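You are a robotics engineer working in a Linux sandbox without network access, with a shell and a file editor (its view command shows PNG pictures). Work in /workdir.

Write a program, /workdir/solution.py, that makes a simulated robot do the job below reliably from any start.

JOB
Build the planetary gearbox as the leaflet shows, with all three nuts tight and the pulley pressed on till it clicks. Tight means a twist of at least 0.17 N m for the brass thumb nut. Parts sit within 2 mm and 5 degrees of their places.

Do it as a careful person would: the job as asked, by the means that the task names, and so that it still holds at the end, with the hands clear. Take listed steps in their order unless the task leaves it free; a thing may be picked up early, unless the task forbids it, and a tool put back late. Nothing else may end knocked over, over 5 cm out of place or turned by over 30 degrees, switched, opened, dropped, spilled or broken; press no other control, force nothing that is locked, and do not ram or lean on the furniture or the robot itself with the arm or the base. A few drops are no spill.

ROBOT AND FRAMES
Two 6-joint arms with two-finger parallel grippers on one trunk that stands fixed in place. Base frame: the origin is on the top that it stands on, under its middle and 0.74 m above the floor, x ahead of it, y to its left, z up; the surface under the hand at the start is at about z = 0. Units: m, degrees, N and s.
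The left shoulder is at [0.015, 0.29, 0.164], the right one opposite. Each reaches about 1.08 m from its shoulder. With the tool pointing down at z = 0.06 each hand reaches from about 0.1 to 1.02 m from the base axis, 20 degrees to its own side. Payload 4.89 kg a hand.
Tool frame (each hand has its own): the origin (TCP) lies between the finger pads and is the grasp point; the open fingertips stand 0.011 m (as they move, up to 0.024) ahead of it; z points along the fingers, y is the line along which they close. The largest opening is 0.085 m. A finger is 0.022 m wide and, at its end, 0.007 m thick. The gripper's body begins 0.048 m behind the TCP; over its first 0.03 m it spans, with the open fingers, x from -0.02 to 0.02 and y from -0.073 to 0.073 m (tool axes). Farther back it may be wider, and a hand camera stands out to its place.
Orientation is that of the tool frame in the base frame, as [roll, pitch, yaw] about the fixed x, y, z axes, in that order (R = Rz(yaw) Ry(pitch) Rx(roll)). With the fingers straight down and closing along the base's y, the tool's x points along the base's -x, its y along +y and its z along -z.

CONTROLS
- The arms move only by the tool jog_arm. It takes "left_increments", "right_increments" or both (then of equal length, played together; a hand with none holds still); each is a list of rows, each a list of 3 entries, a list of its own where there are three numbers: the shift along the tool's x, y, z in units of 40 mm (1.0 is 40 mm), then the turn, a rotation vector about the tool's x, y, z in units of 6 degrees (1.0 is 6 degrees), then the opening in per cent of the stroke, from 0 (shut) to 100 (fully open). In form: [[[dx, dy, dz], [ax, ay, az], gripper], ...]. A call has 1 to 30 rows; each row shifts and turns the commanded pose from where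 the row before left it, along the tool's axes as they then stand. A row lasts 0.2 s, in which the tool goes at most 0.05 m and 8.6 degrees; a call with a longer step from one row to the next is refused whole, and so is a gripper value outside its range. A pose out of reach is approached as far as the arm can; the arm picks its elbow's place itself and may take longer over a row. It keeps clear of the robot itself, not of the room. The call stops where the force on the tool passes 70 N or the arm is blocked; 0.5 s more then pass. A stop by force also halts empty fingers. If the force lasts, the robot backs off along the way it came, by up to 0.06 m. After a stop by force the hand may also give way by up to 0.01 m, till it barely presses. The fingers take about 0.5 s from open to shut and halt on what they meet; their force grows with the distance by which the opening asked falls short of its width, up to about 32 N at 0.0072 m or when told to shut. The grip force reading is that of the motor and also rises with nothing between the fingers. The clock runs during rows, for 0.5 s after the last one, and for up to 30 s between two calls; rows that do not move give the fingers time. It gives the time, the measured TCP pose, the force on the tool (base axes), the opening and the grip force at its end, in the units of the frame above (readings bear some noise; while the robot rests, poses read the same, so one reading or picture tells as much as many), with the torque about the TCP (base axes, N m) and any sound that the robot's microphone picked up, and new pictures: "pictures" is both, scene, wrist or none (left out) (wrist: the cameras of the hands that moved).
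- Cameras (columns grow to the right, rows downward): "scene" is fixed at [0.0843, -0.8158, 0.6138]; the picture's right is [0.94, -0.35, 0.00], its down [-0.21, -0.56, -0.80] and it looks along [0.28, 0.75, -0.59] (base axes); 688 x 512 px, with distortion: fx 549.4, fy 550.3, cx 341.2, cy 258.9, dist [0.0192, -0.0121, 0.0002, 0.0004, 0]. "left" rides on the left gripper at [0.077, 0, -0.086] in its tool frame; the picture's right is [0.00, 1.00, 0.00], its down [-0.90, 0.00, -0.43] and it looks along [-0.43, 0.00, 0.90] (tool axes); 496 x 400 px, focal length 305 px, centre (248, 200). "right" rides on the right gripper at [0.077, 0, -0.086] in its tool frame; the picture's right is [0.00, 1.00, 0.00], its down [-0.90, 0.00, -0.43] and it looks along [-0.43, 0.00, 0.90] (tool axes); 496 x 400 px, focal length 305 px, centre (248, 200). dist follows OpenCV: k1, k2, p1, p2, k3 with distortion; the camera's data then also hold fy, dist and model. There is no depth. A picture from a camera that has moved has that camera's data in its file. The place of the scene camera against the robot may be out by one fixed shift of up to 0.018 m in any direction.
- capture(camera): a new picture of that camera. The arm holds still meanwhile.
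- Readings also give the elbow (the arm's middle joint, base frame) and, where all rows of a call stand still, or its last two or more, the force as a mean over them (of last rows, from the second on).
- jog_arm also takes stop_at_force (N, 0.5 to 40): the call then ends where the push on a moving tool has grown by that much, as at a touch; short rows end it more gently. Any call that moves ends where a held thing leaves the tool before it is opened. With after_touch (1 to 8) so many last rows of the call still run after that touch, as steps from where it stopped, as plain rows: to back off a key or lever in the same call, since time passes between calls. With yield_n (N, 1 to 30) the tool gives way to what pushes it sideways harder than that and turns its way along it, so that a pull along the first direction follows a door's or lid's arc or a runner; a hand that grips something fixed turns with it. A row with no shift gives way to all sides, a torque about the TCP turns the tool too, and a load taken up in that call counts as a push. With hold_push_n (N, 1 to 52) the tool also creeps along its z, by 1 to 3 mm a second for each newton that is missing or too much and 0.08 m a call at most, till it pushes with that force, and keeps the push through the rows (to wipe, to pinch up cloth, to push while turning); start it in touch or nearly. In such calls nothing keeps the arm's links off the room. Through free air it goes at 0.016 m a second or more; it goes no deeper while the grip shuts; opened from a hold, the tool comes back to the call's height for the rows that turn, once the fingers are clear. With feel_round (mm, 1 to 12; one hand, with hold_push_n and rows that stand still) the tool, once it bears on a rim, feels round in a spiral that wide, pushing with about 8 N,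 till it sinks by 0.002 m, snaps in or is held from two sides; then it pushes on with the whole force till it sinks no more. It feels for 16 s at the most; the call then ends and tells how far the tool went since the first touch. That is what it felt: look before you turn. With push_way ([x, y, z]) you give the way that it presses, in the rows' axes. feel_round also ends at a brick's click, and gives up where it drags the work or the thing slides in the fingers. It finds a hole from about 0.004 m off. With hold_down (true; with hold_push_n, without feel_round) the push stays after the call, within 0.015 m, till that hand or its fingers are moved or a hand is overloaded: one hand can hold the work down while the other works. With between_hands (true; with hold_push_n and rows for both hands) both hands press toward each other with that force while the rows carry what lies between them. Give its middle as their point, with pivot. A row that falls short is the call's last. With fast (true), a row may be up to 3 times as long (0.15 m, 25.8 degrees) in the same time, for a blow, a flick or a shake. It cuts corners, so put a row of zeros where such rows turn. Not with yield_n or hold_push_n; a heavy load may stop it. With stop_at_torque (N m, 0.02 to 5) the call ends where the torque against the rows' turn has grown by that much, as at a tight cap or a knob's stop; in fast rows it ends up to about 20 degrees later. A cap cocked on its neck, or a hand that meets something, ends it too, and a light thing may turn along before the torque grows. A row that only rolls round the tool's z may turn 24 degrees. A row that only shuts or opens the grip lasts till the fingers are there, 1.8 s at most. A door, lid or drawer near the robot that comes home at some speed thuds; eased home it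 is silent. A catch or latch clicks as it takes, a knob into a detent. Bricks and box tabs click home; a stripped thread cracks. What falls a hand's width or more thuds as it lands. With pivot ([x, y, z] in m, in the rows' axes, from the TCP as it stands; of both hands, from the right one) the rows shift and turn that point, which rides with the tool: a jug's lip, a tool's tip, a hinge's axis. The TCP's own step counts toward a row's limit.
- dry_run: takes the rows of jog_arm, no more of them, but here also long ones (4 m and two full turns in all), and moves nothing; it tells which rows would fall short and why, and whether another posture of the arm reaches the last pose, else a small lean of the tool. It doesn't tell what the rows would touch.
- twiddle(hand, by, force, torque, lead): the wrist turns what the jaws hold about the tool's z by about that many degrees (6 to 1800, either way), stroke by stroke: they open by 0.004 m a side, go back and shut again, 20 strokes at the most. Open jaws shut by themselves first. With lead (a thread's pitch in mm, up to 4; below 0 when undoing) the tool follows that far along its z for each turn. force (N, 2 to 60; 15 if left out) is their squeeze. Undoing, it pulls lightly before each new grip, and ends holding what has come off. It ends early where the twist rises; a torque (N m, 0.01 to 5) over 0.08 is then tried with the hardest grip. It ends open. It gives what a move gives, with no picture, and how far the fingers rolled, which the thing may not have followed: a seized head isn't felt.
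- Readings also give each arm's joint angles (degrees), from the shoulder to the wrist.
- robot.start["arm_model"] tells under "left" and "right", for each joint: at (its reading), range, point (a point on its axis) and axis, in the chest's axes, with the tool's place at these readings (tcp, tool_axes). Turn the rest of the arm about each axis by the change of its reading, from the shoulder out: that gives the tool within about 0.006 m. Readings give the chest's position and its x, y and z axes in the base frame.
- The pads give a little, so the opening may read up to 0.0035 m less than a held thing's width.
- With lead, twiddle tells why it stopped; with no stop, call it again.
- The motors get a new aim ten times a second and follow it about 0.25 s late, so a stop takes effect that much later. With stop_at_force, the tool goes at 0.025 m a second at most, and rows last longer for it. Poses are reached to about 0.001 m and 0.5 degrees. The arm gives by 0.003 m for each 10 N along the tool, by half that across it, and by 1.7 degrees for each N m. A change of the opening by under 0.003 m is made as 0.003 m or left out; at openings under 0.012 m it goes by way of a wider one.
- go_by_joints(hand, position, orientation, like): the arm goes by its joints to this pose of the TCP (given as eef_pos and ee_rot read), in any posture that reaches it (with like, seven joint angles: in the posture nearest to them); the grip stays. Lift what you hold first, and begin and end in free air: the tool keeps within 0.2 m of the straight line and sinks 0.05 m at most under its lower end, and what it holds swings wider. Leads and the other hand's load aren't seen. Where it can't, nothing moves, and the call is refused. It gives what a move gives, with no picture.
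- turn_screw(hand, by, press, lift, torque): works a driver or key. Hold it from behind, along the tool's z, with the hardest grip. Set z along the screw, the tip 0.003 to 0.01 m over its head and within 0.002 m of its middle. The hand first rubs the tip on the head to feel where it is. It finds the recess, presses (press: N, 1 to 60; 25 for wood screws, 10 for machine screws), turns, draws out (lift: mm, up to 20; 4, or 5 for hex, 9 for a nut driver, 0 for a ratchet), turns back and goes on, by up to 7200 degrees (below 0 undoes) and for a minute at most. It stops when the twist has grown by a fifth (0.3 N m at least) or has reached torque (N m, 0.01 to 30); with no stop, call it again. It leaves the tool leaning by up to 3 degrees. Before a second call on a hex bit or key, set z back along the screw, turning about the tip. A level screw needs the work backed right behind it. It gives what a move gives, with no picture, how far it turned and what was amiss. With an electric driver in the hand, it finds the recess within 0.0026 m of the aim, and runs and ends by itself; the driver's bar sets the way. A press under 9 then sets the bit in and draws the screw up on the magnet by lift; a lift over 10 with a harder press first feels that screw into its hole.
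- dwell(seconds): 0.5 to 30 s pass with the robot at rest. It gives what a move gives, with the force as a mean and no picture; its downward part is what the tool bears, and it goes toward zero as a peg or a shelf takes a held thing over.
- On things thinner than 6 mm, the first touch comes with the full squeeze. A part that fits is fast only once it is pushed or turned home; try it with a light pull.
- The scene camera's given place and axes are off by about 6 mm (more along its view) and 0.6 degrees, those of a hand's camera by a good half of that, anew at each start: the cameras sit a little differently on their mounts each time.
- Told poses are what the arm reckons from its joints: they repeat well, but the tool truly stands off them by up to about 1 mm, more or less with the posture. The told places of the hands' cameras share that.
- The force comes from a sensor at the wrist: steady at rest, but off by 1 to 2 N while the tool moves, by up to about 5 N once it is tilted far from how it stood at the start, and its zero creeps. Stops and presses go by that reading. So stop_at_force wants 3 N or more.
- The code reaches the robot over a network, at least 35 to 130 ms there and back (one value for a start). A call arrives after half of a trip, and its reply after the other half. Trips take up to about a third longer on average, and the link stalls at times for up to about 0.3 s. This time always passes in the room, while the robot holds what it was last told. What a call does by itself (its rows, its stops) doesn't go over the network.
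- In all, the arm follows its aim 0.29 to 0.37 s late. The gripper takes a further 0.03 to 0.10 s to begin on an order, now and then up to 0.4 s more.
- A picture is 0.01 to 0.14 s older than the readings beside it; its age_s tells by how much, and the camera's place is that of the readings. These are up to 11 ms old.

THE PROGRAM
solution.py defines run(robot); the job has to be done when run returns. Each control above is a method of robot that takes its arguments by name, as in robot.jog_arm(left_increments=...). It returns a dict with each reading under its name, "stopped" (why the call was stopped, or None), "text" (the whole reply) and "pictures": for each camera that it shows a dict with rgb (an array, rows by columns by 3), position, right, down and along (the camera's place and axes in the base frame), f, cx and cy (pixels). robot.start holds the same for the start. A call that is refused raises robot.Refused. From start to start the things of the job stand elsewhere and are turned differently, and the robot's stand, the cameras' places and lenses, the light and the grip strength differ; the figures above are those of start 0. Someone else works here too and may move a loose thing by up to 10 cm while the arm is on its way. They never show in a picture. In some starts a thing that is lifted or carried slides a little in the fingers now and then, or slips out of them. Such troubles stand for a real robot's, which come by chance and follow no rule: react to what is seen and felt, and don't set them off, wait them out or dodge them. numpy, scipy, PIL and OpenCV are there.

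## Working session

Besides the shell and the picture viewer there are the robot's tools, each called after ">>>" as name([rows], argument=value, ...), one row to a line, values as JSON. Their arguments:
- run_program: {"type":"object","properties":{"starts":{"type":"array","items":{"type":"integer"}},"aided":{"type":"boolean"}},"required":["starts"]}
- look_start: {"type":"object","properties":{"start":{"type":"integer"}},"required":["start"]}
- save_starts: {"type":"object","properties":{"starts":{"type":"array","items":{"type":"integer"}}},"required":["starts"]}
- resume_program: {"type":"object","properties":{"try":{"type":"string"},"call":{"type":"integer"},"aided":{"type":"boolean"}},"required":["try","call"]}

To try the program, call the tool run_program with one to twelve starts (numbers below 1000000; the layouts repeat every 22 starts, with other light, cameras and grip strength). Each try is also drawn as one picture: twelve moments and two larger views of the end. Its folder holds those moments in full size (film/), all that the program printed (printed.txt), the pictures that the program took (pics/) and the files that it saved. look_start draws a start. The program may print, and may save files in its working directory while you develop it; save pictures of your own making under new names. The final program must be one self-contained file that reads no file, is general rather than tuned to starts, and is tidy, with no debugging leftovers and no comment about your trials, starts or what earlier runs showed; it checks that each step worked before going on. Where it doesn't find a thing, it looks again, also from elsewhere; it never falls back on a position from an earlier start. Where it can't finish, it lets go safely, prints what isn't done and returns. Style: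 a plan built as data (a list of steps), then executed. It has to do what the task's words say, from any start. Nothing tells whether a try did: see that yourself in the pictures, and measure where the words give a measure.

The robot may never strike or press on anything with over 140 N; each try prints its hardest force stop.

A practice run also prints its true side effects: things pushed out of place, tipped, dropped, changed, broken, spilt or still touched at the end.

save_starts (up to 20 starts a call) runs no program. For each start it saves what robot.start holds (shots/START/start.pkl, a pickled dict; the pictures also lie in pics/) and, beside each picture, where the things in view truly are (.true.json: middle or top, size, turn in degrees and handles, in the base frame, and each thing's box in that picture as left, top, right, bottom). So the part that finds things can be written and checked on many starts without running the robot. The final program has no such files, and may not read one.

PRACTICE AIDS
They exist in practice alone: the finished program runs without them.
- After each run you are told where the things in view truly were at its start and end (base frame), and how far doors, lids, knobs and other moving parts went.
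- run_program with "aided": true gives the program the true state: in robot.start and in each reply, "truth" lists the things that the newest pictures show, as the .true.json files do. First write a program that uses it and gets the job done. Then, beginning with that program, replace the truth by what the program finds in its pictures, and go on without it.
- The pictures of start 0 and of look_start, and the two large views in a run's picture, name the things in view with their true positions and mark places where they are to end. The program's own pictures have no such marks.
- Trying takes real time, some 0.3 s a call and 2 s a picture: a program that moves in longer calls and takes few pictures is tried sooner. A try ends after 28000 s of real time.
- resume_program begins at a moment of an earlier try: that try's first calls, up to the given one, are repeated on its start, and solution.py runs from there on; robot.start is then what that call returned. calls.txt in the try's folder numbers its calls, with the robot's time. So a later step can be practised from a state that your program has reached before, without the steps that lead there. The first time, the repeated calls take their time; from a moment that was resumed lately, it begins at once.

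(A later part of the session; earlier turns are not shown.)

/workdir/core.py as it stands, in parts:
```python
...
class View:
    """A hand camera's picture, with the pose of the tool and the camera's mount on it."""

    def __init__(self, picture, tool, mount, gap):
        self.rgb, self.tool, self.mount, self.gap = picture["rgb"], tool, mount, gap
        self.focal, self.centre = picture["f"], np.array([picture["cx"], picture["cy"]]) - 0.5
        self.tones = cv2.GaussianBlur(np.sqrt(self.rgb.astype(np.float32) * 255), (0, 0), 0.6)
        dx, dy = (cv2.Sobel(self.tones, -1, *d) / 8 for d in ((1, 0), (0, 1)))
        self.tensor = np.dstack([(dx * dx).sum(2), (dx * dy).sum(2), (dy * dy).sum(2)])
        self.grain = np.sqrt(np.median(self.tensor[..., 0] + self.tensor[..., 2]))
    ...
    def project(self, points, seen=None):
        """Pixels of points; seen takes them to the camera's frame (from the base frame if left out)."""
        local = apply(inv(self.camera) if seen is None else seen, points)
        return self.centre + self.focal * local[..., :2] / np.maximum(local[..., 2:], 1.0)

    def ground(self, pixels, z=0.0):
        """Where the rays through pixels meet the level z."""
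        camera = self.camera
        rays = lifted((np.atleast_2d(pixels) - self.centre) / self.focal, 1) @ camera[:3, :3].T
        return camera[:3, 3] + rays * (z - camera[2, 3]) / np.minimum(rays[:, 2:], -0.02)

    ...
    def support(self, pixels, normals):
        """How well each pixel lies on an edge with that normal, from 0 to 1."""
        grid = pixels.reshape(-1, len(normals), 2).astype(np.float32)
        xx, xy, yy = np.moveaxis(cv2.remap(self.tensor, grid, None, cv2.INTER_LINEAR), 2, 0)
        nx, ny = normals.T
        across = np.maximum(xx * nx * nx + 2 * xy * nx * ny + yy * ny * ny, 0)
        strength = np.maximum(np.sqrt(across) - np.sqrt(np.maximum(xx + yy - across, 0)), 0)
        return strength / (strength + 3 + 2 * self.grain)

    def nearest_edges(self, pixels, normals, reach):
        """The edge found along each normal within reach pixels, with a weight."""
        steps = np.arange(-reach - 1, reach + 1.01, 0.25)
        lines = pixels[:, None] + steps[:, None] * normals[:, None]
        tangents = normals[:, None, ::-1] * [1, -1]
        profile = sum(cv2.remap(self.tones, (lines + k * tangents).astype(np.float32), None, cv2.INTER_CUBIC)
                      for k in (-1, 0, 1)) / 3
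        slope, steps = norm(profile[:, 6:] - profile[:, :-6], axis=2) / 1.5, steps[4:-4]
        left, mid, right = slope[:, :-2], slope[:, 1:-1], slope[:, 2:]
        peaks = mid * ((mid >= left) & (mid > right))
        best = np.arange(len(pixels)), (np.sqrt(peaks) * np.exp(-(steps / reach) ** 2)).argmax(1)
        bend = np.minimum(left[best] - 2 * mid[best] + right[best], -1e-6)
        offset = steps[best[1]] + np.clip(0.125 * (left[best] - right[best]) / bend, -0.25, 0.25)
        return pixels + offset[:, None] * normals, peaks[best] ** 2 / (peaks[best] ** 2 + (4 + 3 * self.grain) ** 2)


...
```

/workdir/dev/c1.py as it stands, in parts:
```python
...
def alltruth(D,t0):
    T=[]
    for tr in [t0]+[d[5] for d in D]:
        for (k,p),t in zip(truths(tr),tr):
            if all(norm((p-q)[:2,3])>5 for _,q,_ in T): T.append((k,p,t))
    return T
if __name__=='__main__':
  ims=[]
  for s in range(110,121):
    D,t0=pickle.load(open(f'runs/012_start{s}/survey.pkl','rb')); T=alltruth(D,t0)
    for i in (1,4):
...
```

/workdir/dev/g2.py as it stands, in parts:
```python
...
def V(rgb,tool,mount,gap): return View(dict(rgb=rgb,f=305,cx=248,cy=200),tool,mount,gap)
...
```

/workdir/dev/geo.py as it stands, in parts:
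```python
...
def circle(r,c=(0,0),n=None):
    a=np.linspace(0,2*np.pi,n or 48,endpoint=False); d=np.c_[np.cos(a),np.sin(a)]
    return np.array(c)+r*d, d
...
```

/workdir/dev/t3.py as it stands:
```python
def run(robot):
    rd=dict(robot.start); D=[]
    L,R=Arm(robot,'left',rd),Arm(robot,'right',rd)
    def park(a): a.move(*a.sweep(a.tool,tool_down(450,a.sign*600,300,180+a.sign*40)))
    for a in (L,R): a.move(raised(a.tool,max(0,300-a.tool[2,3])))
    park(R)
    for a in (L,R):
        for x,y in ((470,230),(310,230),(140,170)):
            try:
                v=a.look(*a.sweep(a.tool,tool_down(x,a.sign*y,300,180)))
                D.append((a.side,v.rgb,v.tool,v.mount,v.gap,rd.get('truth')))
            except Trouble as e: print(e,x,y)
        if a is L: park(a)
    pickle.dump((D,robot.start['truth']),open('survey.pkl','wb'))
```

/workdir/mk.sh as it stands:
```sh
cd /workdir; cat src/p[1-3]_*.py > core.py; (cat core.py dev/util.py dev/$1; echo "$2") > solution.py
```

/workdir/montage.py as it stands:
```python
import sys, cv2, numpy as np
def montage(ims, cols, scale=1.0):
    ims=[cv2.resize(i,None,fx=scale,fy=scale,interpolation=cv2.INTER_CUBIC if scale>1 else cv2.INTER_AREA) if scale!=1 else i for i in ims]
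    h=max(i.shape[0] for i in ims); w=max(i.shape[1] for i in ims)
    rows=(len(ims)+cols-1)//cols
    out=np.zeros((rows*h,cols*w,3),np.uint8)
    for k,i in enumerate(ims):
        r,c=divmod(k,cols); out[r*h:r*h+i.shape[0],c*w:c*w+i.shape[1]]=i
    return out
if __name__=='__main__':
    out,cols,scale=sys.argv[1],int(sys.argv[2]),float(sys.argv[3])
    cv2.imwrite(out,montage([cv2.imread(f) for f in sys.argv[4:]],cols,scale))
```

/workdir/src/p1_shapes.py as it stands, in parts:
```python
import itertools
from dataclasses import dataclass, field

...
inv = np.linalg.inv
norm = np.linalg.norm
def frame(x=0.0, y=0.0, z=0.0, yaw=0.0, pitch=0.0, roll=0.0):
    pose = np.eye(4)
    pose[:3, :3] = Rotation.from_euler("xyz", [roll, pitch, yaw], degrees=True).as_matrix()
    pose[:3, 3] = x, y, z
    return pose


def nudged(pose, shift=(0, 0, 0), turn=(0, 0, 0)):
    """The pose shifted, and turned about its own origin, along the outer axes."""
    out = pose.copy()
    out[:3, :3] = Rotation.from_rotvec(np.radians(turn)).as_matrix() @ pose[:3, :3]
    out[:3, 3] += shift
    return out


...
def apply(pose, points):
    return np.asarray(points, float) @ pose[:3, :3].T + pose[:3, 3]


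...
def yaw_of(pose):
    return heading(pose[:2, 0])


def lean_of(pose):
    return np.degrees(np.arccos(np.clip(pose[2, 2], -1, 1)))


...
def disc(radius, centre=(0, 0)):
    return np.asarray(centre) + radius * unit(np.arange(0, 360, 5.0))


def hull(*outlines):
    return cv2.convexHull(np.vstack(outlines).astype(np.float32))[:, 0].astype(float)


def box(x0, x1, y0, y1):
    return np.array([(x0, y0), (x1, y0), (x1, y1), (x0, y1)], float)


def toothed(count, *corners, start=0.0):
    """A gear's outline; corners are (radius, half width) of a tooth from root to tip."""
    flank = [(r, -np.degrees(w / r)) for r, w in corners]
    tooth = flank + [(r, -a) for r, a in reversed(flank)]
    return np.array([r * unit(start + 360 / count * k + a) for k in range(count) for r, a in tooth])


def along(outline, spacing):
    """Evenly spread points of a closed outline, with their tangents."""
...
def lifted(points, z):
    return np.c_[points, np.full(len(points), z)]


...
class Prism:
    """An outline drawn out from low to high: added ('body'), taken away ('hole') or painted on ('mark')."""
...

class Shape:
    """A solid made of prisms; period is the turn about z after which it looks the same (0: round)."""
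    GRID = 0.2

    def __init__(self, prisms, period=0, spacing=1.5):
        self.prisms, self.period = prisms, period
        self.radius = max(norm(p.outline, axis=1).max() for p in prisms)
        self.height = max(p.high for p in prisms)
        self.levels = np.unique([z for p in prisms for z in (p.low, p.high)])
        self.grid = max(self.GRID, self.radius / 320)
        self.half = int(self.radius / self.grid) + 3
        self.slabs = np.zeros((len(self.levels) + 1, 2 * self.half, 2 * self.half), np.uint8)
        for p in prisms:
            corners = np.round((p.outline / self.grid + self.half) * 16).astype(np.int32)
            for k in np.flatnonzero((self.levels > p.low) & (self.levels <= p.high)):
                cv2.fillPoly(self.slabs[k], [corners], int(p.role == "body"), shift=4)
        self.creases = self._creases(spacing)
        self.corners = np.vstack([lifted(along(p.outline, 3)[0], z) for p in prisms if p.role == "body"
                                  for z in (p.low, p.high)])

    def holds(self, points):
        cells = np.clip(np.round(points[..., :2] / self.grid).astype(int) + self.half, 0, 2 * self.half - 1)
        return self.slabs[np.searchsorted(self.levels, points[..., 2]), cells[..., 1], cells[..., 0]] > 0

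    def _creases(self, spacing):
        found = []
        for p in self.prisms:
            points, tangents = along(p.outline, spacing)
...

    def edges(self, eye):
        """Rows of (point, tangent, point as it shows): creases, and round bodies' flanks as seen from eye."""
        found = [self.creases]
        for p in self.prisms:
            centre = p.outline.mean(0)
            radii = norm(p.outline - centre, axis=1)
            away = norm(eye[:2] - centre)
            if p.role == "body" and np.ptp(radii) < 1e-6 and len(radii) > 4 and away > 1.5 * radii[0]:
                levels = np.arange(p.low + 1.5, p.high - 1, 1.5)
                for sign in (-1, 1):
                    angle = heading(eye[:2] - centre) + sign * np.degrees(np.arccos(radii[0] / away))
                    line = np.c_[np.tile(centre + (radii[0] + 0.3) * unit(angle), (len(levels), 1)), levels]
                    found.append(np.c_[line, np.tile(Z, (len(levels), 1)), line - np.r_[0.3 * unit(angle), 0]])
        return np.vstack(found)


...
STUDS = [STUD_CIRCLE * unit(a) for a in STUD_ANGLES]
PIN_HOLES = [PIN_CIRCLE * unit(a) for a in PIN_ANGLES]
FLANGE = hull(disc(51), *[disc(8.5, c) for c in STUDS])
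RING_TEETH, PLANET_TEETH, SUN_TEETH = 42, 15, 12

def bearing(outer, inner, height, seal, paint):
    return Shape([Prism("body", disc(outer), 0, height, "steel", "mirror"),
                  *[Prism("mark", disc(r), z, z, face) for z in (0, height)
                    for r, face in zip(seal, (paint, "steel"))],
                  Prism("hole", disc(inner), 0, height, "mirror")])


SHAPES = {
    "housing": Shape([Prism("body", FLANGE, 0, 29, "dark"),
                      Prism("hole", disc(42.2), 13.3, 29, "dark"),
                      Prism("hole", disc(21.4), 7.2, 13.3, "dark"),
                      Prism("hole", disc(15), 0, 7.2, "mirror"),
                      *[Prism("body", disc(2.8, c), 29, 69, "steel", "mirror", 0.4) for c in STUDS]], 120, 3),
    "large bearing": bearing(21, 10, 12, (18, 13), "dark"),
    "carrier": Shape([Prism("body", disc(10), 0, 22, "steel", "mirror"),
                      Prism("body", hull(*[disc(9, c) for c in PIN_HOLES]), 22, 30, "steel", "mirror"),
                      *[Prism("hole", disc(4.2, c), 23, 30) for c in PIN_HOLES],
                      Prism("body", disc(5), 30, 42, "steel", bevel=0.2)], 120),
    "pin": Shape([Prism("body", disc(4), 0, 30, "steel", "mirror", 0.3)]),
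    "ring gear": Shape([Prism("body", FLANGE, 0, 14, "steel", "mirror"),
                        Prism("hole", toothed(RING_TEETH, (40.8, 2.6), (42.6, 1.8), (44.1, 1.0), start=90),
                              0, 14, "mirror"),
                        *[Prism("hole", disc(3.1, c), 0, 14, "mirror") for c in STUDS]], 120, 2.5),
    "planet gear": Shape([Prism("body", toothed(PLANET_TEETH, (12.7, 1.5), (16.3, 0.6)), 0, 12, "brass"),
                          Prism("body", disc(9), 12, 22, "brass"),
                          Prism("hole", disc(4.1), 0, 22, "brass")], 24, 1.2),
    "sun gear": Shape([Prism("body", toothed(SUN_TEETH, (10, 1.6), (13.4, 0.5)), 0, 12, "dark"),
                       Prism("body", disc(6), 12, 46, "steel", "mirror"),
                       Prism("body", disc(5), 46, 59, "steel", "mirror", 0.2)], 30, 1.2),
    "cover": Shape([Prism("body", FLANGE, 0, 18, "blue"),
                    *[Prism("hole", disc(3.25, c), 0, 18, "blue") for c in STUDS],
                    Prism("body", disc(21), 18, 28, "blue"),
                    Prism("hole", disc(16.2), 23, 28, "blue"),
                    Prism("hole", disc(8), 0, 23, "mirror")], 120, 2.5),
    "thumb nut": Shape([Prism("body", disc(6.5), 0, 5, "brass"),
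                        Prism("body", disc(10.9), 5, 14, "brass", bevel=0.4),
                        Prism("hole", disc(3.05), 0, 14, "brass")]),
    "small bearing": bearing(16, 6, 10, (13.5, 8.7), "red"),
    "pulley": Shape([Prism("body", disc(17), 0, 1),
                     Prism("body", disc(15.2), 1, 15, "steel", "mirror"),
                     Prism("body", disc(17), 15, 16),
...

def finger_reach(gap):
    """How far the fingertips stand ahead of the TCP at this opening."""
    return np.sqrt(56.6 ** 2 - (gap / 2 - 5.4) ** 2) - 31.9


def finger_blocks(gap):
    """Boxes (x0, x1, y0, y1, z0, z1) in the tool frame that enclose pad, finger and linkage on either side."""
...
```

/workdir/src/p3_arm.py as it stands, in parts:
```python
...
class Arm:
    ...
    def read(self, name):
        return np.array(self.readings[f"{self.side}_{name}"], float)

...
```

View /workdir/v/a.png

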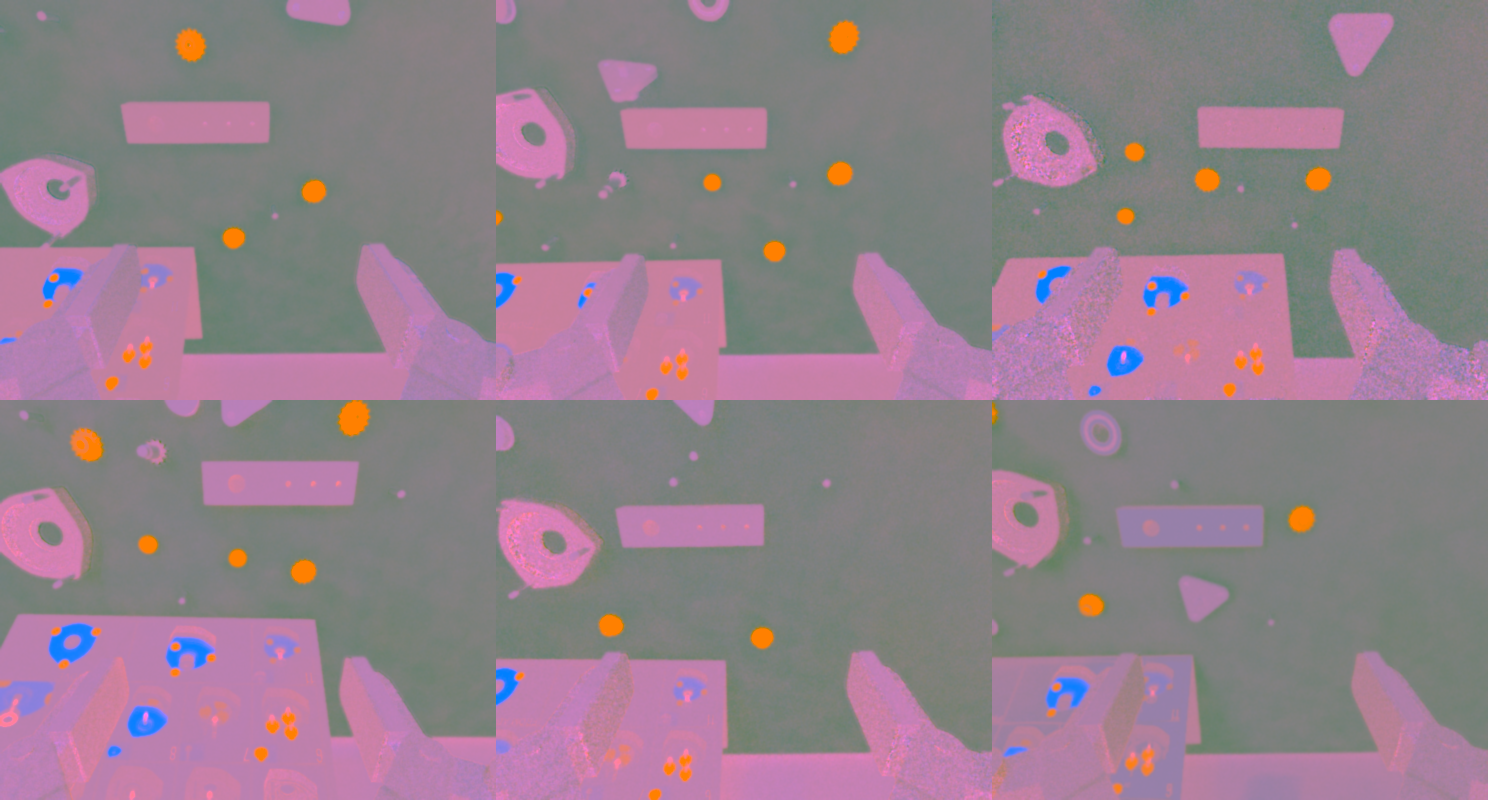

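```bash
cd /workdir && python3 - <<'EOF'
s=open('src/p1_shapes.py').read()
a=s.index('class Shape:'); b=s.index('    def holds(self')
s=s[:a]+'''class Shape:
    """A solid made of prisms. period is the turn about z after which it looks the same (0: round);
    falls are the rolls at which it can lie when it has fallen over."""

    def __init__(self, prisms, period=0, spacing=1.5, falls=()):
        self.prisms, self.period, self.falls = prisms, period, falls
        self.radius = max(norm(p.outline, axis=1).max() for p in prisms)
        self.height = max(p.high for p in prisms)
        self.levels = np.unique([z for p in prisms for z in (p.low, p.high)])
        self.grid = max(0.2, self.radius / 320)
        self.half = int(self.radius / self.grid) + 3
        self.slabs = np.zeros((len(self.levels) + 1, 2 * self.half, 2 * self.half), np.uint8)
        for p in prisms:
            corners = np.round((p.outline / self.grid + self.half) * 16).astype(np.int32)
            for k in np.flatnonzero((self.levels > p.low) & (self.levels <= p.high)):
                cv2.fillPoly(self.slabs[k], [corners], int(p.role == "body"), shift=4)
        self.creases = self._creases(spacing)
        self.skin = self._skin(2 * spacing)

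'''+s[b:]
s=s.replace('''    def edges(self, eye):''','''    def _skin(self, spacing):
        """Points spread over the surface."""
        marks = np.arange(-self.radius, self.radius, 1.5 * spacing)
        plane = np.array(list(itertools.product(marks, marks)))
        faces = [lifted(plane[self.holds(lifted(plane, z - 0.1)) != self.holds(lifted(plane, z + 0.1))], z)
                 for z in self.levels]
        walls = [lifted(along(p.outline, spacing)[0], z) for p in self.prisms if p.role != "mark"
                 for z in np.linspace(p.low, p.high, int((p.high - p.low) / spacing / 2) + 2)]
        return np.vstack(faces + walls)

    def resting(self, roll, yaw=0.0):
        """The pose in which it lies on the table at this roll, with its middle over the origin."""
        pose = frame(yaw=yaw, roll=roll)
        return nudged(pose, [*-self.height / 2 * pose[:2, 2], -apply(pose, self.skin)[:, 2].min()])

    def edges(self, eye):''')
a=s.index('def bearing('); b=s.index('def finger_reach')
s=s[:a]+'''def bearing(outer, inner, height, seal, paint):
    return Shape([Prism("body", disc(outer), 0, height, "steel", "mirror"),
                  *[Prism("mark", disc(r), z, z, face) for z in (0, height)
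                    for r, face in zip(seal, (paint, "steel"))],
                  Prism("hole", disc(inner), 0, height, "mirror")], falls=(90,))


SHAPES = {
    "housing": Shape([Prism("body", FLANGE, 0, 29.3, "dark", "mirror"),
                      Prism("hole", disc(42.2), 13.6, 29.3, "dark"),
                      Prism("hole", disc(21.4), 7.5, 13.6, "dark"),
                      Prism("hole", disc(15), 0, 7.5, "mirror"),
                      *[Prism("body", disc(2.8, c), 29.3, 69, "steel", "mirror", 0.4) for c in STUDS]], 120, 3),
    "large bearing": bearing(21, 10, 12, (18, 13), "dark"),
    "carrier": Shape([Prism("body", disc(10), 0, 20, "steel", "mirror"),
                      Prism("body", hull(*[disc(9, c) for c in PIN_HOLES]), 20, 29, "steel", "mirror"),
                      *[Prism("hole", disc(4.2, c), 23, 29, "mirror") for c in PIN_HOLES],
                      Prism("body", disc(5), 29, 42, "steel", bevel=0.2)], 120, falls=(-57, -143)),
    "pin": Shape([Prism("body", disc(4), 0, 30, "steel", "mirror", 0.3)], falls=(90,)),
    "ring gear": Shape([Prism("body", FLANGE, 0, 14, "steel", "mirror"),
                        Prism("hole", toothed(RING_TEETH, (40.8, 2.6), (42.6, 1.8), (44.1, 1.0), start=90),
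                              0, 14, "open"),
                        *[Prism("hole", disc(3.1, c), 0, 14, "mirror") for c in STUDS]], 120, 2.5),
    "planet gear": Shape([Prism("body", toothed(PLANET_TEETH, (12.7, 1.5), (16.3, 0.6)), 0, 12, "brass"),
                          Prism("body", disc(9), 12, 22, "brass"),
                          Prism("hole", disc(4.1), 0, 22, "brass")], 24, 1.2, (90, 180)),
    "sun gear": Shape([Prism("body", toothed(SUN_TEETH, (10, 1.6), (13.4, 0.5)), 0, 12, "dark", "mirror"),
                       Prism("body", disc(6), 12, 46, "steel", "mirror"),
                       Prism("body", disc(5), 46, 59, "steel", "mirror", 0.2)], 30, 1.2, (100,)),
    "cover": Shape([Prism("body", FLANGE, 0, 18, "blue"),
                    *[Prism("hole", disc(3.25, c), 0, 18, "blue") for c in STUDS],
                    Prism("body", disc(21), 18, 28, "blue"),
                    Prism("hole", disc(16.2), 23, 28, "blue"),
                    Prism("hole", disc(8), 0, 23, "mirror")], 120, 2.5),
    "thumb nut": Shape([Prism("body", disc(6.5), 0, 5, "brass"),
                        Prism("body", disc(10.9), 5, 14, "brass", bevel=0.4),
                        Prism("hole", disc(3.05), 0, 14, "brass")], falls=(48, 90, 180)),
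    "small bearing": bearing(16, 6, 10, (13.5, 8.7), "red"),
    "pulley": Shape([Prism("body", disc(17), 0, 1, "mirror"),
                     Prism("body", disc(15.2), 1, 15, "steel", "mirror"),
                     Prism("body", disc(17), 15, 16),
                     Prism("hole", disc(5.05), 0, 16, "mirror")], falls=(90,)),
    "shaft rest": Shape([Prism("body", box(-85, 85, -22, 22), 0, 22)], 180, 3),
    "leaflet": Shape([Prism("body", box(0, 328, -210, 210), -1, 0)], 360, 5),
    "stand": Shape([Prism("body", box(-130, 77, -37, 37), 0, 103),
                    Prism("body", disc(62), 0, 50), Prism("body", disc(30, (-25, 0)), 103, 300)], 360, 4),
}
LEAFLET_SLOPE = 54.0


@dataclass(eq=False)
class Thing:
    """A thing at its pose; detail is in pixels to the millimetre of the picture in which it was found."""
    kind: str
    pose: np.ndarray
    score: float = 0.0
    detail: float = 0.0

    @property
    def shape(self):
        return SHAPES[self.kind]

    @property
    def middle(self):
        return apply(self.pose, [0, 0, self.shape.height / 2])

    @property
    def skin(self):
        return apply(self.pose, self.shape.skin)

    def at(self, pose):
        return replace(self, pose=pose)


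'''+s[b:]
s=s.replace('from dataclasses import dataclass, field','from dataclasses import dataclass, replace')
open('src/p1_shapes.py','w').write(s)
EOF
cat > src/p2_vision.py <<'EOF'
# ---------------------------------------------------------------- measuring in pictures

RAY = np.r_[0.7, 1.1, 1.6, np.arange(2.2, 30, 1.0), np.arange(30, 110, 2.0)]
ON_TABLE = (8, 8, 0, 0, 0, 8)

# How much a pixel speaks for a surface if it looks like: mat, light, dark, brass, blue, red.
SURFACES = {"open": (0, 0, 0, 0, 0, 0),
            "steel": (-1, 1, 0.1, -1, -1, -0.3),
            "mirror": (-0.05, 0.45, 0.5, -0.2, -0.2, -0.2),
            "dark": (-0.7, 0.25, 1, -1, -1, -1),
            "brass": (-1, -0.5, 0.3, 1, -1, 0),
            "blue": (-1, -0.7, 0.3, -1, 1, -1),
            "red": (-1, -0.2, -0.3, -0.3, -1, 1.5)}
LABELS = {name: k + 1 for k, name in enumerate(SURFACES)}


def ramp(values, low, high):
    return np.clip((values - low) / (high - low), 0, 1)


def grown(mask, pixels):
    size = 2 * int(round(pixels)) + 1
    return cv2.dilate(mask.astype(np.uint8), cv2.getStructuringElement(cv2.MORPH_ELLIPSE, (size, size))) > 0


class View:
    """A hand camera's picture, with the pose of the tool and the camera's mount on it."""

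    def __init__(self, picture, tool, mount, gap):
        self.rgb, self.tool, self.mount, self.gap = picture["rgb"], tool, mount, gap
        self.focal, self.centre = picture["f"], np.array([picture["cx"], picture["cy"]]) - 0.5
        self.tones = cv2.GaussianBlur(np.sqrt(self.rgb.astype(np.float32) * 255), (0, 0), 0.6)
        dx, dy = (cv2.Sobel(self.tones, -1, *d) / 8 for d in ((1, 0), (0, 1)))
        self.tensor = np.dstack([(dx * dx).sum(2), (dx * dy).sum(2), (dy * dy).sum(2)])
        self.grain = np.sqrt(np.median(self.tensor[..., 0] + self.tensor[..., 2]))
        fingers = np.zeros(self.rgb.shape[:2], np.uint8)
        for x0, x1, y0, y1, z0, z1 in finger_blocks(gap):
            corners = list(itertools.product((x0, x1), (y0, y1), (max(z0, -70), z1)))
            cv2.fillConvexPoly(fingers, hull(self.project(corners, inv(mount))).astype(np.int32), 1)
        self.clear = np.pad(~grown(fingers, 5)[4:-4, 4:-4], 4)

    @property
    def camera(self):
        return self.tool @ self.mount

    def project(self, points, seen=None):
        """Pixels of points; seen takes them to the camera's frame (from the base frame if left out)."""
        local = apply(inv(self.camera) if seen is None else seen, points)
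        return self.centre + self.focal * local[..., :2] / np.maximum(local[..., 2:], 1.0)

    def ground(self, pixels, z=0.0):
        """Where the rays through pixels meet the level z."""
        camera = self.camera
        rays = lifted((np.atleast_2d(pixels) - self.centre) / self.focal, 1) @ camera[:3, :3].T
        return camera[:3, 3] + rays * (z - camera[2, 3]) / np.minimum(rays[:, 2:], -0.02)

    def detail(self, point):
        """Pixels to the millimetre at that point."""
        return self.focal / max(apply(inv(self.camera), point)[2], 1.0)

    def sample(self, image, pixels):
        cells = np.clip(np.round(pixels).astype(int), 0, np.array(self.clear.shape[::-1]) - 1)
        return image[cells[..., 1], cells[..., 0]]

    def share_shown(self, thing):
        return self.sample(self.clear, self.project(thing.skin)).mean()

    @cached_property
    def looks(self):
        """For each pixel, how far it looks like mat, light, dark, brass, blue and red."""
        logs = np.log(cv2.GaussianBlur(self.rgb.astype(np.float32), (0, 0), 0.7) + 8)
        colour = np.dstack([logs[..., 0] - logs[..., 1], logs[..., 2] - logs[..., 1], logs.mean(2)])
        greenness = -(colour[..., 0] + colour[..., 1]) - abs(colour[..., 0] - colour[..., 1]) / 2
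        mat = (self.clear & (greenness > np.percentile(greenness[self.clear], 85) - 0.1)).astype(np.float32)
        for width in (15, 6):
            small = cv2.resize(np.dstack([colour * mat[..., None], mat]), None, fx=0.25, fy=0.25,
                               interpolation=cv2.INTER_AREA)
            around = cv2.GaussianBlur(small, (0, 0), width) + 0.02 * small.mean((0, 1))
            red, blue, light = np.moveaxis(colour - cv2.resize(around[..., :3] / around[..., 3:], mat.shape[::-1]), 2, 0)
            grey, warm = 4.3 * red + 3.2 * blue, 0.6 * red - 0.8 * blue
            shares = [ramp(np.minimum(warm - 0.08, -0.03 - blue), 0, 0.12), ramp(-warm, 0.12, 0.25), ramp(red, 0.28, 0.42)]
            shares[2] = shares[2] * (1 - shares[0])
            plain = np.clip(1 - sum(shares), 0, 1)
            other = plain * np.maximum(ramp(grey, 0.2, 0.6), ramp(-light, 0.8, 1.2))
            dark = ramp(-light, 0.15, 0.55)
            mat = ((plain - other > 0.9) & self.clear).astype(np.float32)
        return np.dstack([plain - other, other * (1 - dark), other * dark, *shares]).astype(np.float32)

    def paint(self, thing, corner=(0, 0), size=None, scale=1.0):
        """The thing's surfaces as labels, in a window of the picture."""
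        canvas = np.zeros(self.clear.shape if size is None else size[::-1], np.uint8)
        seen = inv(self.camera) @ thing.pose
        from_above = inv(seen)[2, 3] > thing.shape.height / 2
        prisms = thing.shape.prisms
        if not from_above:
            prisms = [p for p in prisms[::-1] if p.role == "body"] + [p for p in prisms if p.role != "body" and p.low == 0]
        for p in prisms:
            far, near = (((self.project(lifted(p.outline, z), seen) - corner + 0.5) * scale - 0.5) * 16
                         for z in ((p.low, p.high) if from_above else (p.high, p.low)))
            if p.role == "body":
                cv2.fillConvexPoly(canvas, hull(far, near).astype(np.int32), LABELS[p.side or p.face], shift=4)
            if p.high > 0 or not from_above:
                cv2.fillPoly(canvas, [near.astype(np.int32)], LABELS[p.face], shift=4)
        return canvas

    def edges(self, thing, others=()):
        """The thing's edge points that are in sight, with their pixels and the normals there."""
        seen = inv(self.camera) @ thing.pose
        eye = inv(seen)[:3, 3]
        rows = thing.shape.edges(eye)
        rows = rows[self.sample(self.clear, self.project(rows[:, 6:], seen))]
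        for solid in [thing, *others]:
            toward = eye - rows[:, :3]
            rays = rows[:, None, :3] + RAY[:, None] * (toward / norm(toward, axis=1)[:, None])[:, None]
            rows = rows[~solid.shape.holds(apply(inv(solid.pose) @ thing.pose, rays)).any(1)]
        pixels = self.project(rows[:, 6:], seen)
        run = self.project(rows[:, 6:] + 0.1 * rows[:, 3:6], seen) - pixels
        normals = run[:, ::-1] * [1, -1] / np.maximum(norm(run, axis=1), 1e-9)[:, None]
        return apply(thing.pose, rows[:, 6:]), pixels, normals

    def support(self, pixels, normals):
        """How well each pixel lies on an edge with that normal, from 0 to 1."""
        grid = pixels.reshape(-1, len(normals), 2).astype(np.float32)
        xx, xy, yy = np.moveaxis(cv2.remap(self.tensor, grid, None, cv2.INTER_LINEAR), 2, 0)
        nx, ny = normals.T
        across = np.maximum(xx * nx * nx + 2 * xy * nx * ny + yy * ny * ny, 0)
        strength = np.maximum(np.sqrt(across) - np.sqrt(np.maximum(xx + yy - across, 0)), 0)
        return strength / (strength + 3 + 2 * self.grain)

    def nearest_edges(self, pixels, normals, reach):
        """The edge found along each normal within reach pixels, with a weight."""
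        steps = np.arange(-reach - 1, reach + 1.01, 0.25)
        lines = pixels[:, None] + steps[:, None] * normals[:, None]
        tangents = normals[:, None, ::-1] * [1, -1]
        profile = sum(cv2.remap(self.tones, (lines + k * tangents).astype(np.float32), None, cv2.INTER_CUBIC)
                      for k in (-1, 0, 1)) / 3
        slope, steps = norm(profile[:, 6:] - profile[:, :-6], axis=2) / 1.5, steps[4:-4]
        left, mid, right = slope[:, :-2], slope[:, 1:-1], slope[:, 2:]
        peaks = mid * ((mid >= left) & (mid > right))
        best = np.arange(len(pixels)), (np.sqrt(peaks) * np.exp(-(steps / reach) ** 2)).argmax(1)
        bend = np.minimum(left[best] - 2 * mid[best] + right[best], -1e-6)
        offset = steps[best[1]] + np.clip(0.125 * (left[best] - right[best]) / bend, -0.25, 0.25)
        return pixels + offset[:, None] * normals, peaks[best] ** 2 / (peaks[best] ** 2 + (4 + 3 * self.grain) ** 2)


def edge_score(thing, view, others=()):
    _, pixels, normals = view.edges(thing, others)
    return view.support(pixels, normals).mean() if len(pixels) >= 12 else 0.0


def spread(reaches, axes=(X, Y), step=0.5):
    """A grid of shifts along the axes."""
    marks = [np.arange(-reach, reach + step / 2, step) for reach in reaches]
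    return np.array(list(itertools.product(*marks))) @ np.array(axes)


def search(thing, view, shifts, turns=(0,), others=()):
    """The thing at the best of the poses that these shifts and turns about its own axis give."""
    best = 0.0, thing
    for turn in turns:
        turned = thing.at(thing.pose @ frame(yaw=turn))
        points, _, normals = view.edges(turned, others)
        if len(points) >= 12:
            scores = view.support(view.project(points + shifts[:, None]), normals).mean(1)
            if scores.max() > best[0]:
                best = scores.max(), thing.at(nudged(turned.pose, shifts[scores.argmax()]))
    return best[1]


def fit(group, views, freedom=ON_TABLE, others=(), reaches=(3, 2, 1.5, 1.5), mount_freedom=(0,) * 6):
    """Lays the edges of a rigid group of things on those in the views, and gives the group so moved. Freedom is
    the expected error, as three shifts and three turns. With mount_freedom the views' mount is corrected as well."""
    sigma = np.array([*freedom, *mount_freedom], float)
    free = np.flatnonzero(sigma)
    mount, pivot, change = views[0].mount, frame(*group[0].middle), np.zeros(12)

    def motion(x):
        return nudged(pivot, x[:3], x[3:6]) @ inv(pivot)

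    def misfit(x, matches):
        seen_from, moved = mount @ nudged(np.eye(4), x[6:9], x[9:]), motion(x) @ inv(motion(change))
        return np.concatenate([((view.project(points, inv(view.tool @ seen_from) @ moved) - found) * normals).sum(1)
                               for view, points, normals, found, _ in matches])

    for reach in reaches:
        placed, matches = [thing.at(motion(change) @ thing.pose) for thing in group], []
        for view, thing in itertools.product(views, placed):
            points, pixels, normals = view.edges(thing, [*others, *(t for t in placed if t is not thing)])
            if len(points) >= 12:
                matches.append((view, points, normals, *view.nearest_edges(pixels, normals, reach)))
        if not matches:
            break
        trust = np.concatenate([m[-1] for m in matches])
        base = misfit(change, matches)
        slopes = np.array([(misfit(change + 0.01 * np.eye(12)[k], matches) - base) / 0.01 for k in free]).T
        step = np.zeros(len(free))
        for _ in range(5):
            weighted = slopes.T * trust / (1 + ((base + slopes @ step) / (0.3 * reach)) ** 2)
            step = -np.linalg.solve(weighted @ slopes + np.diag(sigma[free] ** -2.0),
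                                    weighted @ base + change[free] / sigma[free] ** 2)
        change[free] += step
        if any(mount_freedom):
            for view in views:
                view.mount = mount @ nudged(np.eye(4), change[6:9], change[9:])
    return [thing.at(motion(change) @ thing.pose) for thing in group]


# ---------------------------------------------------------------- finding things in pictures

WORK_AREA = (-60, 650, -560, 560)


@cache
def attitudes(kind):
    """The poses, by roll, in which a thing of this kind may lie."""
    shape = SHAPES[kind]
    upright = np.arange(0, shape.period, 8) if shape.period > 100 else [0]
    return {roll: [shape.resting(roll, yaw) for yaw in (np.arange(0, 360, 15) if roll % 180 else upright)]
            for roll in (0, *shape.falls)}


def best_match(view, gains, blob, kind, poses):
    """Slides the kind's picture in these poses over a blob; gives the best gain and the thing that has it."""
    shape = SHAPES[kind]
    rows, columns = np.nonzero(blob)
    low, high = np.array([columns.min(), rows.min()]), np.array([columns.max(), rows.max()])
    centre = (low + high) // 2
    size = np.hypot(shape.radius, shape.height / 2)
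    radius = 1.3 * size * view.detail(view.ground(centre, shape.height / 2)[0])
    shrink = max(1, int(radius / 18))
    half = int(radius / shrink) + 2
    slack = ((high - low) // 2 // shrink + half // 2 + 1).astype(int)
    corner = centre - (half + slack) * shrink
    window = np.float32([[1, 0, -corner[0]], [0, 1, -corner[1]]]), tuple((2 * (half + slack) * shrink).tolist())
    maps, best = {}, (-np.inf, None)
    for pose in poses:
        level = apply(pose, [0, 0, shape.height / 2])[2]
        anchor = view.ground(centre, level)[0] * [1, 1, 0]
        labels = view.paint(Thing(kind, nudged(pose, anchor)), centre - half * shrink, (2 * half, 2 * half), 1 / shrink)
        total = np.zeros(2 * slack[::-1] + 1, np.float32)
        for label in np.unique(labels[labels > 0]):
            if label not in maps:
                maps[label] = cv2.resize(cv2.warpAffine(gains[label - 1], *window), None, fx=1 / shrink, fy=1 / shrink,
                                         interpolation=cv2.INTER_AREA)
            total += cv2.matchTemplate(maps[label], (labels == label).astype(np.float32), cv2.TM_CCORR)
        _, gain, _, peak = cv2.minMaxLoc(total)
        if gain * shrink ** 2 > best[0]:
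            place = view.ground(centre + (peak - slack) * shrink, level)[0] * [1, 1, 0]
            best = gain * shrink ** 2, Thing(kind, nudged(pose, place), detail=view.detail(place))
    return best


def refined(thing, view, others=()):
    """The thing with its edges laid on the picture's, and with the score of that."""
    shape = thing.shape
    turns = np.arange(0, shape.period, 3) if 0 < shape.period < 100 else (0,)
    thing = search(thing, view, spread((3, 3)), turns, others)
    thing, = fit([thing], [view], others=others, reaches=(5, 3, 2, 1.5, 1.5) if shape.period > 100 else (2, 1.5, 1.5))
    return replace(thing, score=edge_score(thing, view, others))


def identify(view, gains, blob, kinds):
    """The thing that explains a blob best, or None."""
    area = blob.sum() / view.detail(view.ground(np.argwhere(blob).mean(0)[::-1])[0]) ** 2
    matches = [best_match(view, gains, blob, kind, poses) for kind in kinds
               if area > 0.1 * SHAPES[kind].radius ** 2 for poses in attitudes(kind).values()]
    top = max([gain for gain, _ in matches], default=0)
    rated = []
    for gain, thing in sorted(matches, key=lambda m: -m[0])[:5]:
        if gain > max(0.7 * top, 3):
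            thing = refined(thing, view)
            labels = view.paint(thing)
            gain = sum(gains[k - 1][labels == k].sum() for k in LABELS.values())
            rated.append((gain / top + thing.score + 0.08 * (lean_of(thing.pose) < 5), thing))
    return max(rated, key=lambda r: r[0])[1] if rated else None


def detect(view, kinds, known=()):
    """The things of these kinds that stand wholly in view, apart from the known ones."""
    free = view.clear.copy()
    for thing in known:
        free &= ~grown(view.paint(thing) > 0, 3 * view.detail(thing.middle))
    x, y = view.ground(np.indices(free.shape)[::-1].reshape(2, -1).T).T[:2].reshape(2, *free.shape)
    gains = np.moveaxis(view.looks @ np.float32(list(SURFACES.values())).T, 2, 0) * free
    left = free & (view.looks[..., 0] < 0.6) & (WORK_AREA[0] < x) & (x < WORK_AREA[1]) & (WORK_AREA[2] < y) & (y < WORK_AREA[3])
    found = []
    for _ in range(40):
        count, blobs, stats, _ = cv2.connectedComponentsWithStats(left.astype(np.uint8))
        if count < 2 or stats[1:, 4].max() < 8:
            break
        blob = blobs == 1 + stats[1:, 4].argmax()
        thing = identify(view, gains, blob, kinds)
        covered = grown(view.paint(thing) > LABELS["open"], 2 + 2 * thing.detail) if thing else blob
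        if thing is None or thing.score < 0.3 or view.share_shown(thing) < 0.9 or not (covered & blob).any():
            covered |= blob
        else:
            found.append(thing)
        left &= ~covered
        gains *= ~covered
    return found


def is_gone(thing, view):
    """Whether the view shows bare mat where the thing should be."""
    solid = view.paint(thing) > 0
    near = grown(solid, 6 * view.detail(thing.middle))
    if not solid.any() or view.share_shown(thing) < 0.95:
        return False
    return (near & (view.looks[..., 0] < 0.7)).sum() < 0.1 * solid.sum()


def find_leaflet(views):
    """The leaflet, by the lower edge and the sides with which it stands out from the mat."""
    def rim(inset):
        return [(inset, y, 0) for y in np.linspace(-200, 200, 15)] + \
               [(x, side * (210 - inset), 0) for x in (15, 30, 50, 70, 90) for side in (-1, 1)]

    points = np.array(rim(9) + rim(40) + rim(-9))
    wanted = np.repeat([-1, -1, 2], len(points) // 3)
    shifts = spread((160, 320), step=8) + [470, 0, 0]
    best = -np.inf, None
    for yaw in range(-20, 21, 4):
        pose = frame(yaw=yaw, pitch=-LEAFLET_SLOPE)
        places = apply(pose, points) + shifts[:, None]
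        scores = sum(v.sample((v.looks[..., 0] - 0.5) * v.clear, v.project(places)) @ wanted for v in views)
        if scores.max() > best[0]:
            best = scores.max(), nudged(pose, shifts[scores.argmax()])
    return Thing("leaflet", best[1])


EOF
sed -i 's/^from dataclasses import dataclass, replace/from dataclasses import dataclass, replace\nfrom functools import cache, cached_property/' src/p1_shapes.py
sh mk.sh t3.py ""; cat > dev/d1.py <<'EOF'
import sys,time; sys.path+=['.','dev']
from c1 import *
KINDS=[k for k in SHAPES if k not in('leaflet','stand')]
def overlay(v,things,z=1):
    im=cv2.resize(np.ascontiguousarray(v.rgb[...,::-1]),None,fx=z,fy=z,interpolation=cv2.INTER_CUBIC)
    for t in things:
        for q in v.edges(t)[1]: cv2.circle(im,tuple(np.round((q+.5)*z-.5).astype(int).tolist()),0,(0,0,255),-1)
        q=(v.project(t.middle)*z).astype(int); cv2.putText(im,'%s %d %.2f'%(t.kind[:7],lean_of(t.pose),t.score),(int(q[0])-20,int(q[1])-14),0,.35,(0,255,255),1)
    return im
if __name__=='__main__':
  for s in map(int,sys.argv[1:]):
    D,t0=pickle.load(open(f'runs/012_start{s}/survey.pkl','rb')); T=alltruth(D,t0); t1=time.time()
    vs=[V(*d[1:5]) for d in D]; leaf=find_leaflet(vs); known=[leaf,Thing('stand',np.eye(4))]
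    lt=[p@frame(0,-96.5) for k,p,t in T if 'leaf' in k][0]
    out='%d leaf %s vs %s %.1fs'%(s,np.r_[leaf.pose[:2,3],yaw_of(leaf.pose)].round(),np.r_[lt[:2,3],yaw_of(lt)+90].round(),time.time()-t1)
    ims=[]; hit={}; bad=[]
    for i,v in enumerate(vs):
        F=detect(v,KINDS,known); ims.append(overlay(v,F+[leaf]))
        for f in F:
            j=min(range(len(T)),key=lambda j:norm(T[j][1][:2,3]-f.middle[:2])); e=norm(T[j][1][:2,3]-f.middle[:2])
            if e<15 and T[j][0]==f.kind and abs(lean_of(f.pose)-T[j][2]['tilt'])<10: hit.setdefault(j,[]).append(f.score)
            else: bad.append('v%d %s/%d %.2f (%s %d)'%(i,f.kind,lean_of(f.pose),f.score,T[j][0],e))
    print(out,'%.1fs'%(time.time()-t1),'missed',[k for j,(k,p,t) in enumerate(T) if j not in hit and 'leaf' not in k],'wrong',bad)
    cv2.imwrite('v/a.png',montage(ims,3))
EOF
python3 dev/d1.py 110 111 112 113
```

```text
Traceback (most recent call last):
  File "/workdir/dev/d1.py", line 14, in <module>
    lt=[p@frame(0,-96.5) for k,p,t in T if 'leaf' in k][0]
       ~~~~~~~~~~~~~~~~~~~~~~~~~~~~~~~~~~~~~~~~~~~~~~~~^^^
IndexError: list index out of range
```

```bash
cd /workdir && sed -i "s/lt=\[p@frame(0,-96.5) for k,p,t in T if 'leaf' in k\]\[0\]/lt=([p@frame(0,-96.5) for k,p,t in T if 'leaf' in k]+[np.eye(4)])[0]/" dev/d1.py && python3 dev/d1.py 110 111 112 113
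```

```text
110 leaf [494. -64.   0.] vs [ 0.  0. 90.] 1.5s 30.3s missed [] wrong ['v1 shaft rest/0 0.86 (planet gear 80)', 'v2 shaft rest/0 0.84 (planet gear 79)', 'v3 carrier/142 0.35 (small bearing 201)', 'v3 carrier/142 0.32 (small bearing 122)', 'v3 pulley/89 0.37 (small bearing 77)', 'v4 small bearing/89 0.58 (small bearing 139)', 'v4 small bearing/89 0.57 (small bearing 93)', 'v5 pin/90 0.48 (ring gear 49)']
111 leaf [486. 128.   0.] vs [ 0.  0. 90.] 1.1s 28.2s missed [] wrong ['v0 carrier/142 0.31 (planet gear 246)', 'v1 shaft rest/0 0.73 (planet gear 140)', 'v2 shaft rest/0 0.70 (planet gear 138)']
112 leaf [494. -72.   0.] vs [ 0.  0. 90.] 1.0s 29.1s missed [] wrong ['v1 shaft rest/0 0.81 (planet gear 95)', 'v2 shaft rest/0 0.78 (planet gear 94)', 'v3 pulley/0 0.71 (pin 103)', 'v4 pulley/0 0.66 (pin 102)', 'v5 pulley/0 0.60 (pin 101)']
113 leaf [518.  -8.   0.] vs [ 0.  0. 90.] 0.8s 32.5s missed [] wrong ['v1 shaft rest/0 0.86 (thumb nut 71)', 'v2 shaft rest/0 0.79 (thumb nut 74)', 'v2 pulley/0 0.80 (small bearing 115)', 'v5 cover/0 0.70 (cover 15)', 'v5 pulley/0 0.66 (small bearing 109)']
```

View /workdir/v/a.png

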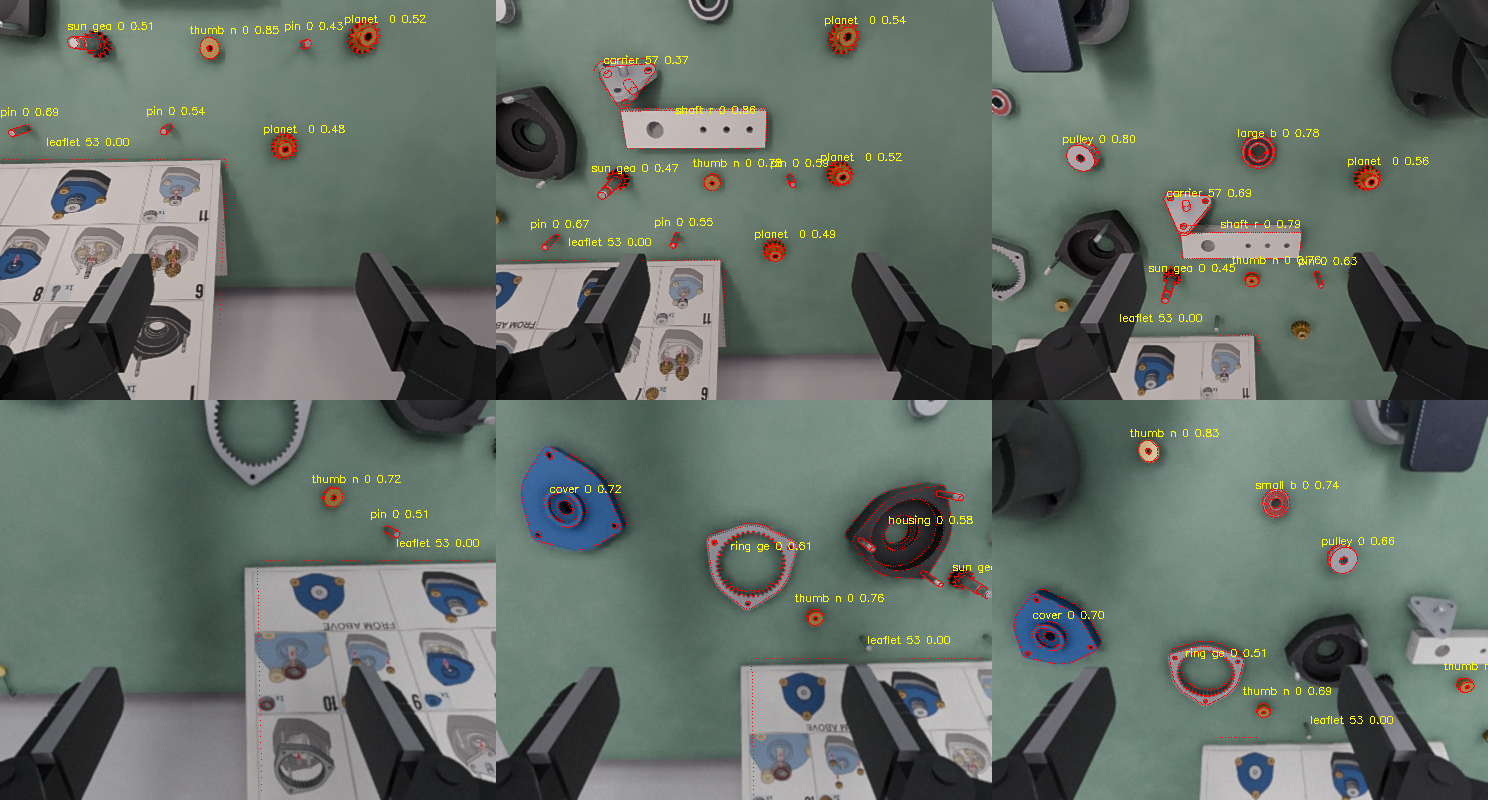

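```bash
cd /workdir && python3 -m cProfile -s cumtime dev/d1.py 110 | head -40 | cut -c1-150
```

```text
110 leaf [494. -64.   0.] vs [ 0.  0. 90.] 1.4s 38.9s missed [] wrong ['v1 shaft rest/0 0.86 (planet gear 80)', 'v2 shaft rest/0 0.84 (planet gear 79)
         10480351 function calls (10465635 primitive calls) in 40.409 seconds

   Ordered by: cumulative time

   ncalls  tottime  percall  cumtime  percall filename:lineno(function)
    384/1    0.010    0.000   40.449   40.449 {built-in method builtins.exec}
        1    0.001    0.001   40.449   40.449 d1.py:1(<module>)
        6    0.186    0.031   37.335    6.223 core.py:551(detect)
       69    0.028    0.000   36.736    0.532 core.py:535(identify)
     1473    1.163    0.001   31.338    0.021 core.py:495(best_match)
    38691   13.871    0.000   13.871    0.000 {matchTemplate}
    19854    0.543    0.000   10.634    0.001 core.py:362(paint)
   227040    1.315    0.000    7.170    0.000 core.py:371(<genexpr>)
      157    0.004    0.000    5.119    0.033 core.py:526(refined)
   177551    0.308    0.000    4.275    0.000 core.py:92(lifted)
   157764    2.258    0.000    3.683    0.000 core.py:319(project)
       56    0.012    0.000    3.639    0.065 __init__.py:1(<module>)
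   188356    2.535    0.000    3.579    0.000 _index_tricks_impl.py:344(__getitem__)
     1191    0.678    0.001    2.867    0.002 core.py:379(edges)
      157    0.121    0.001    2.476    0.016 core.py:443(fit)
      157    0.192    0.001    2.223    0.014 core.py:430(search)
   187281    1.897    0.000    1.980    0.000 core.py:35(apply)
    25711    0.753    0.000    1.812    0.000 core.py:324(ground)
  821/809    0.013    0.000    1.616    0.002 {built-in method builtins.sum}
     2930    1.397    0.000    1.397    0.000 {warpAffine}
    474/1    0.005    0.000    1.346    1.346 <frozen importlib._bootstrap>:1349(_find_and_load)
    473/1    0.006    0.000    1.346    1.346 <frozen importlib._bootstrap>:1304(_find_and_load_unlocked)
    452/1    0.003    0.000    1.346    1.346 <frozen importlib._bootstrap>:911(_load_unlocked)
    367/1    0.002    0.000    1.346    1.346 <frozen importlib._bootstrap_external>:1017(exec_module)
   1115/3    0.004    0.000    1.343    0.448 <frozen importlib._bootstrap>:480(_call_with_frames_removed)
        1    0.000    0.000    1.342    1.342 c1.py:1(<module>)
        1    0.000    0.000    1.339    1.339 g2.py:1(<module>)
    59353    0.667    0.000    1.338    0.000 _linalg.py:557(inv)
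        2    0.001    0.001    1.263    0.632 core.py:1(<module>)
        1    0.042    0.042    1.261    1.261 core.py:585(find_leaflet)
    20561    0.025    0.000    1.233    0.000 fromnumeric.py:51(_wrapfunc)
       77    0.047    0.001    1.213    0.016 core.py:598(<genexpr>)
    41223    0.142    0.000    1.154    0.000 core.py:65(hull)
    454/6    0.001    0.000    1.101    0.184 {built-in method builtins.__import__}
```

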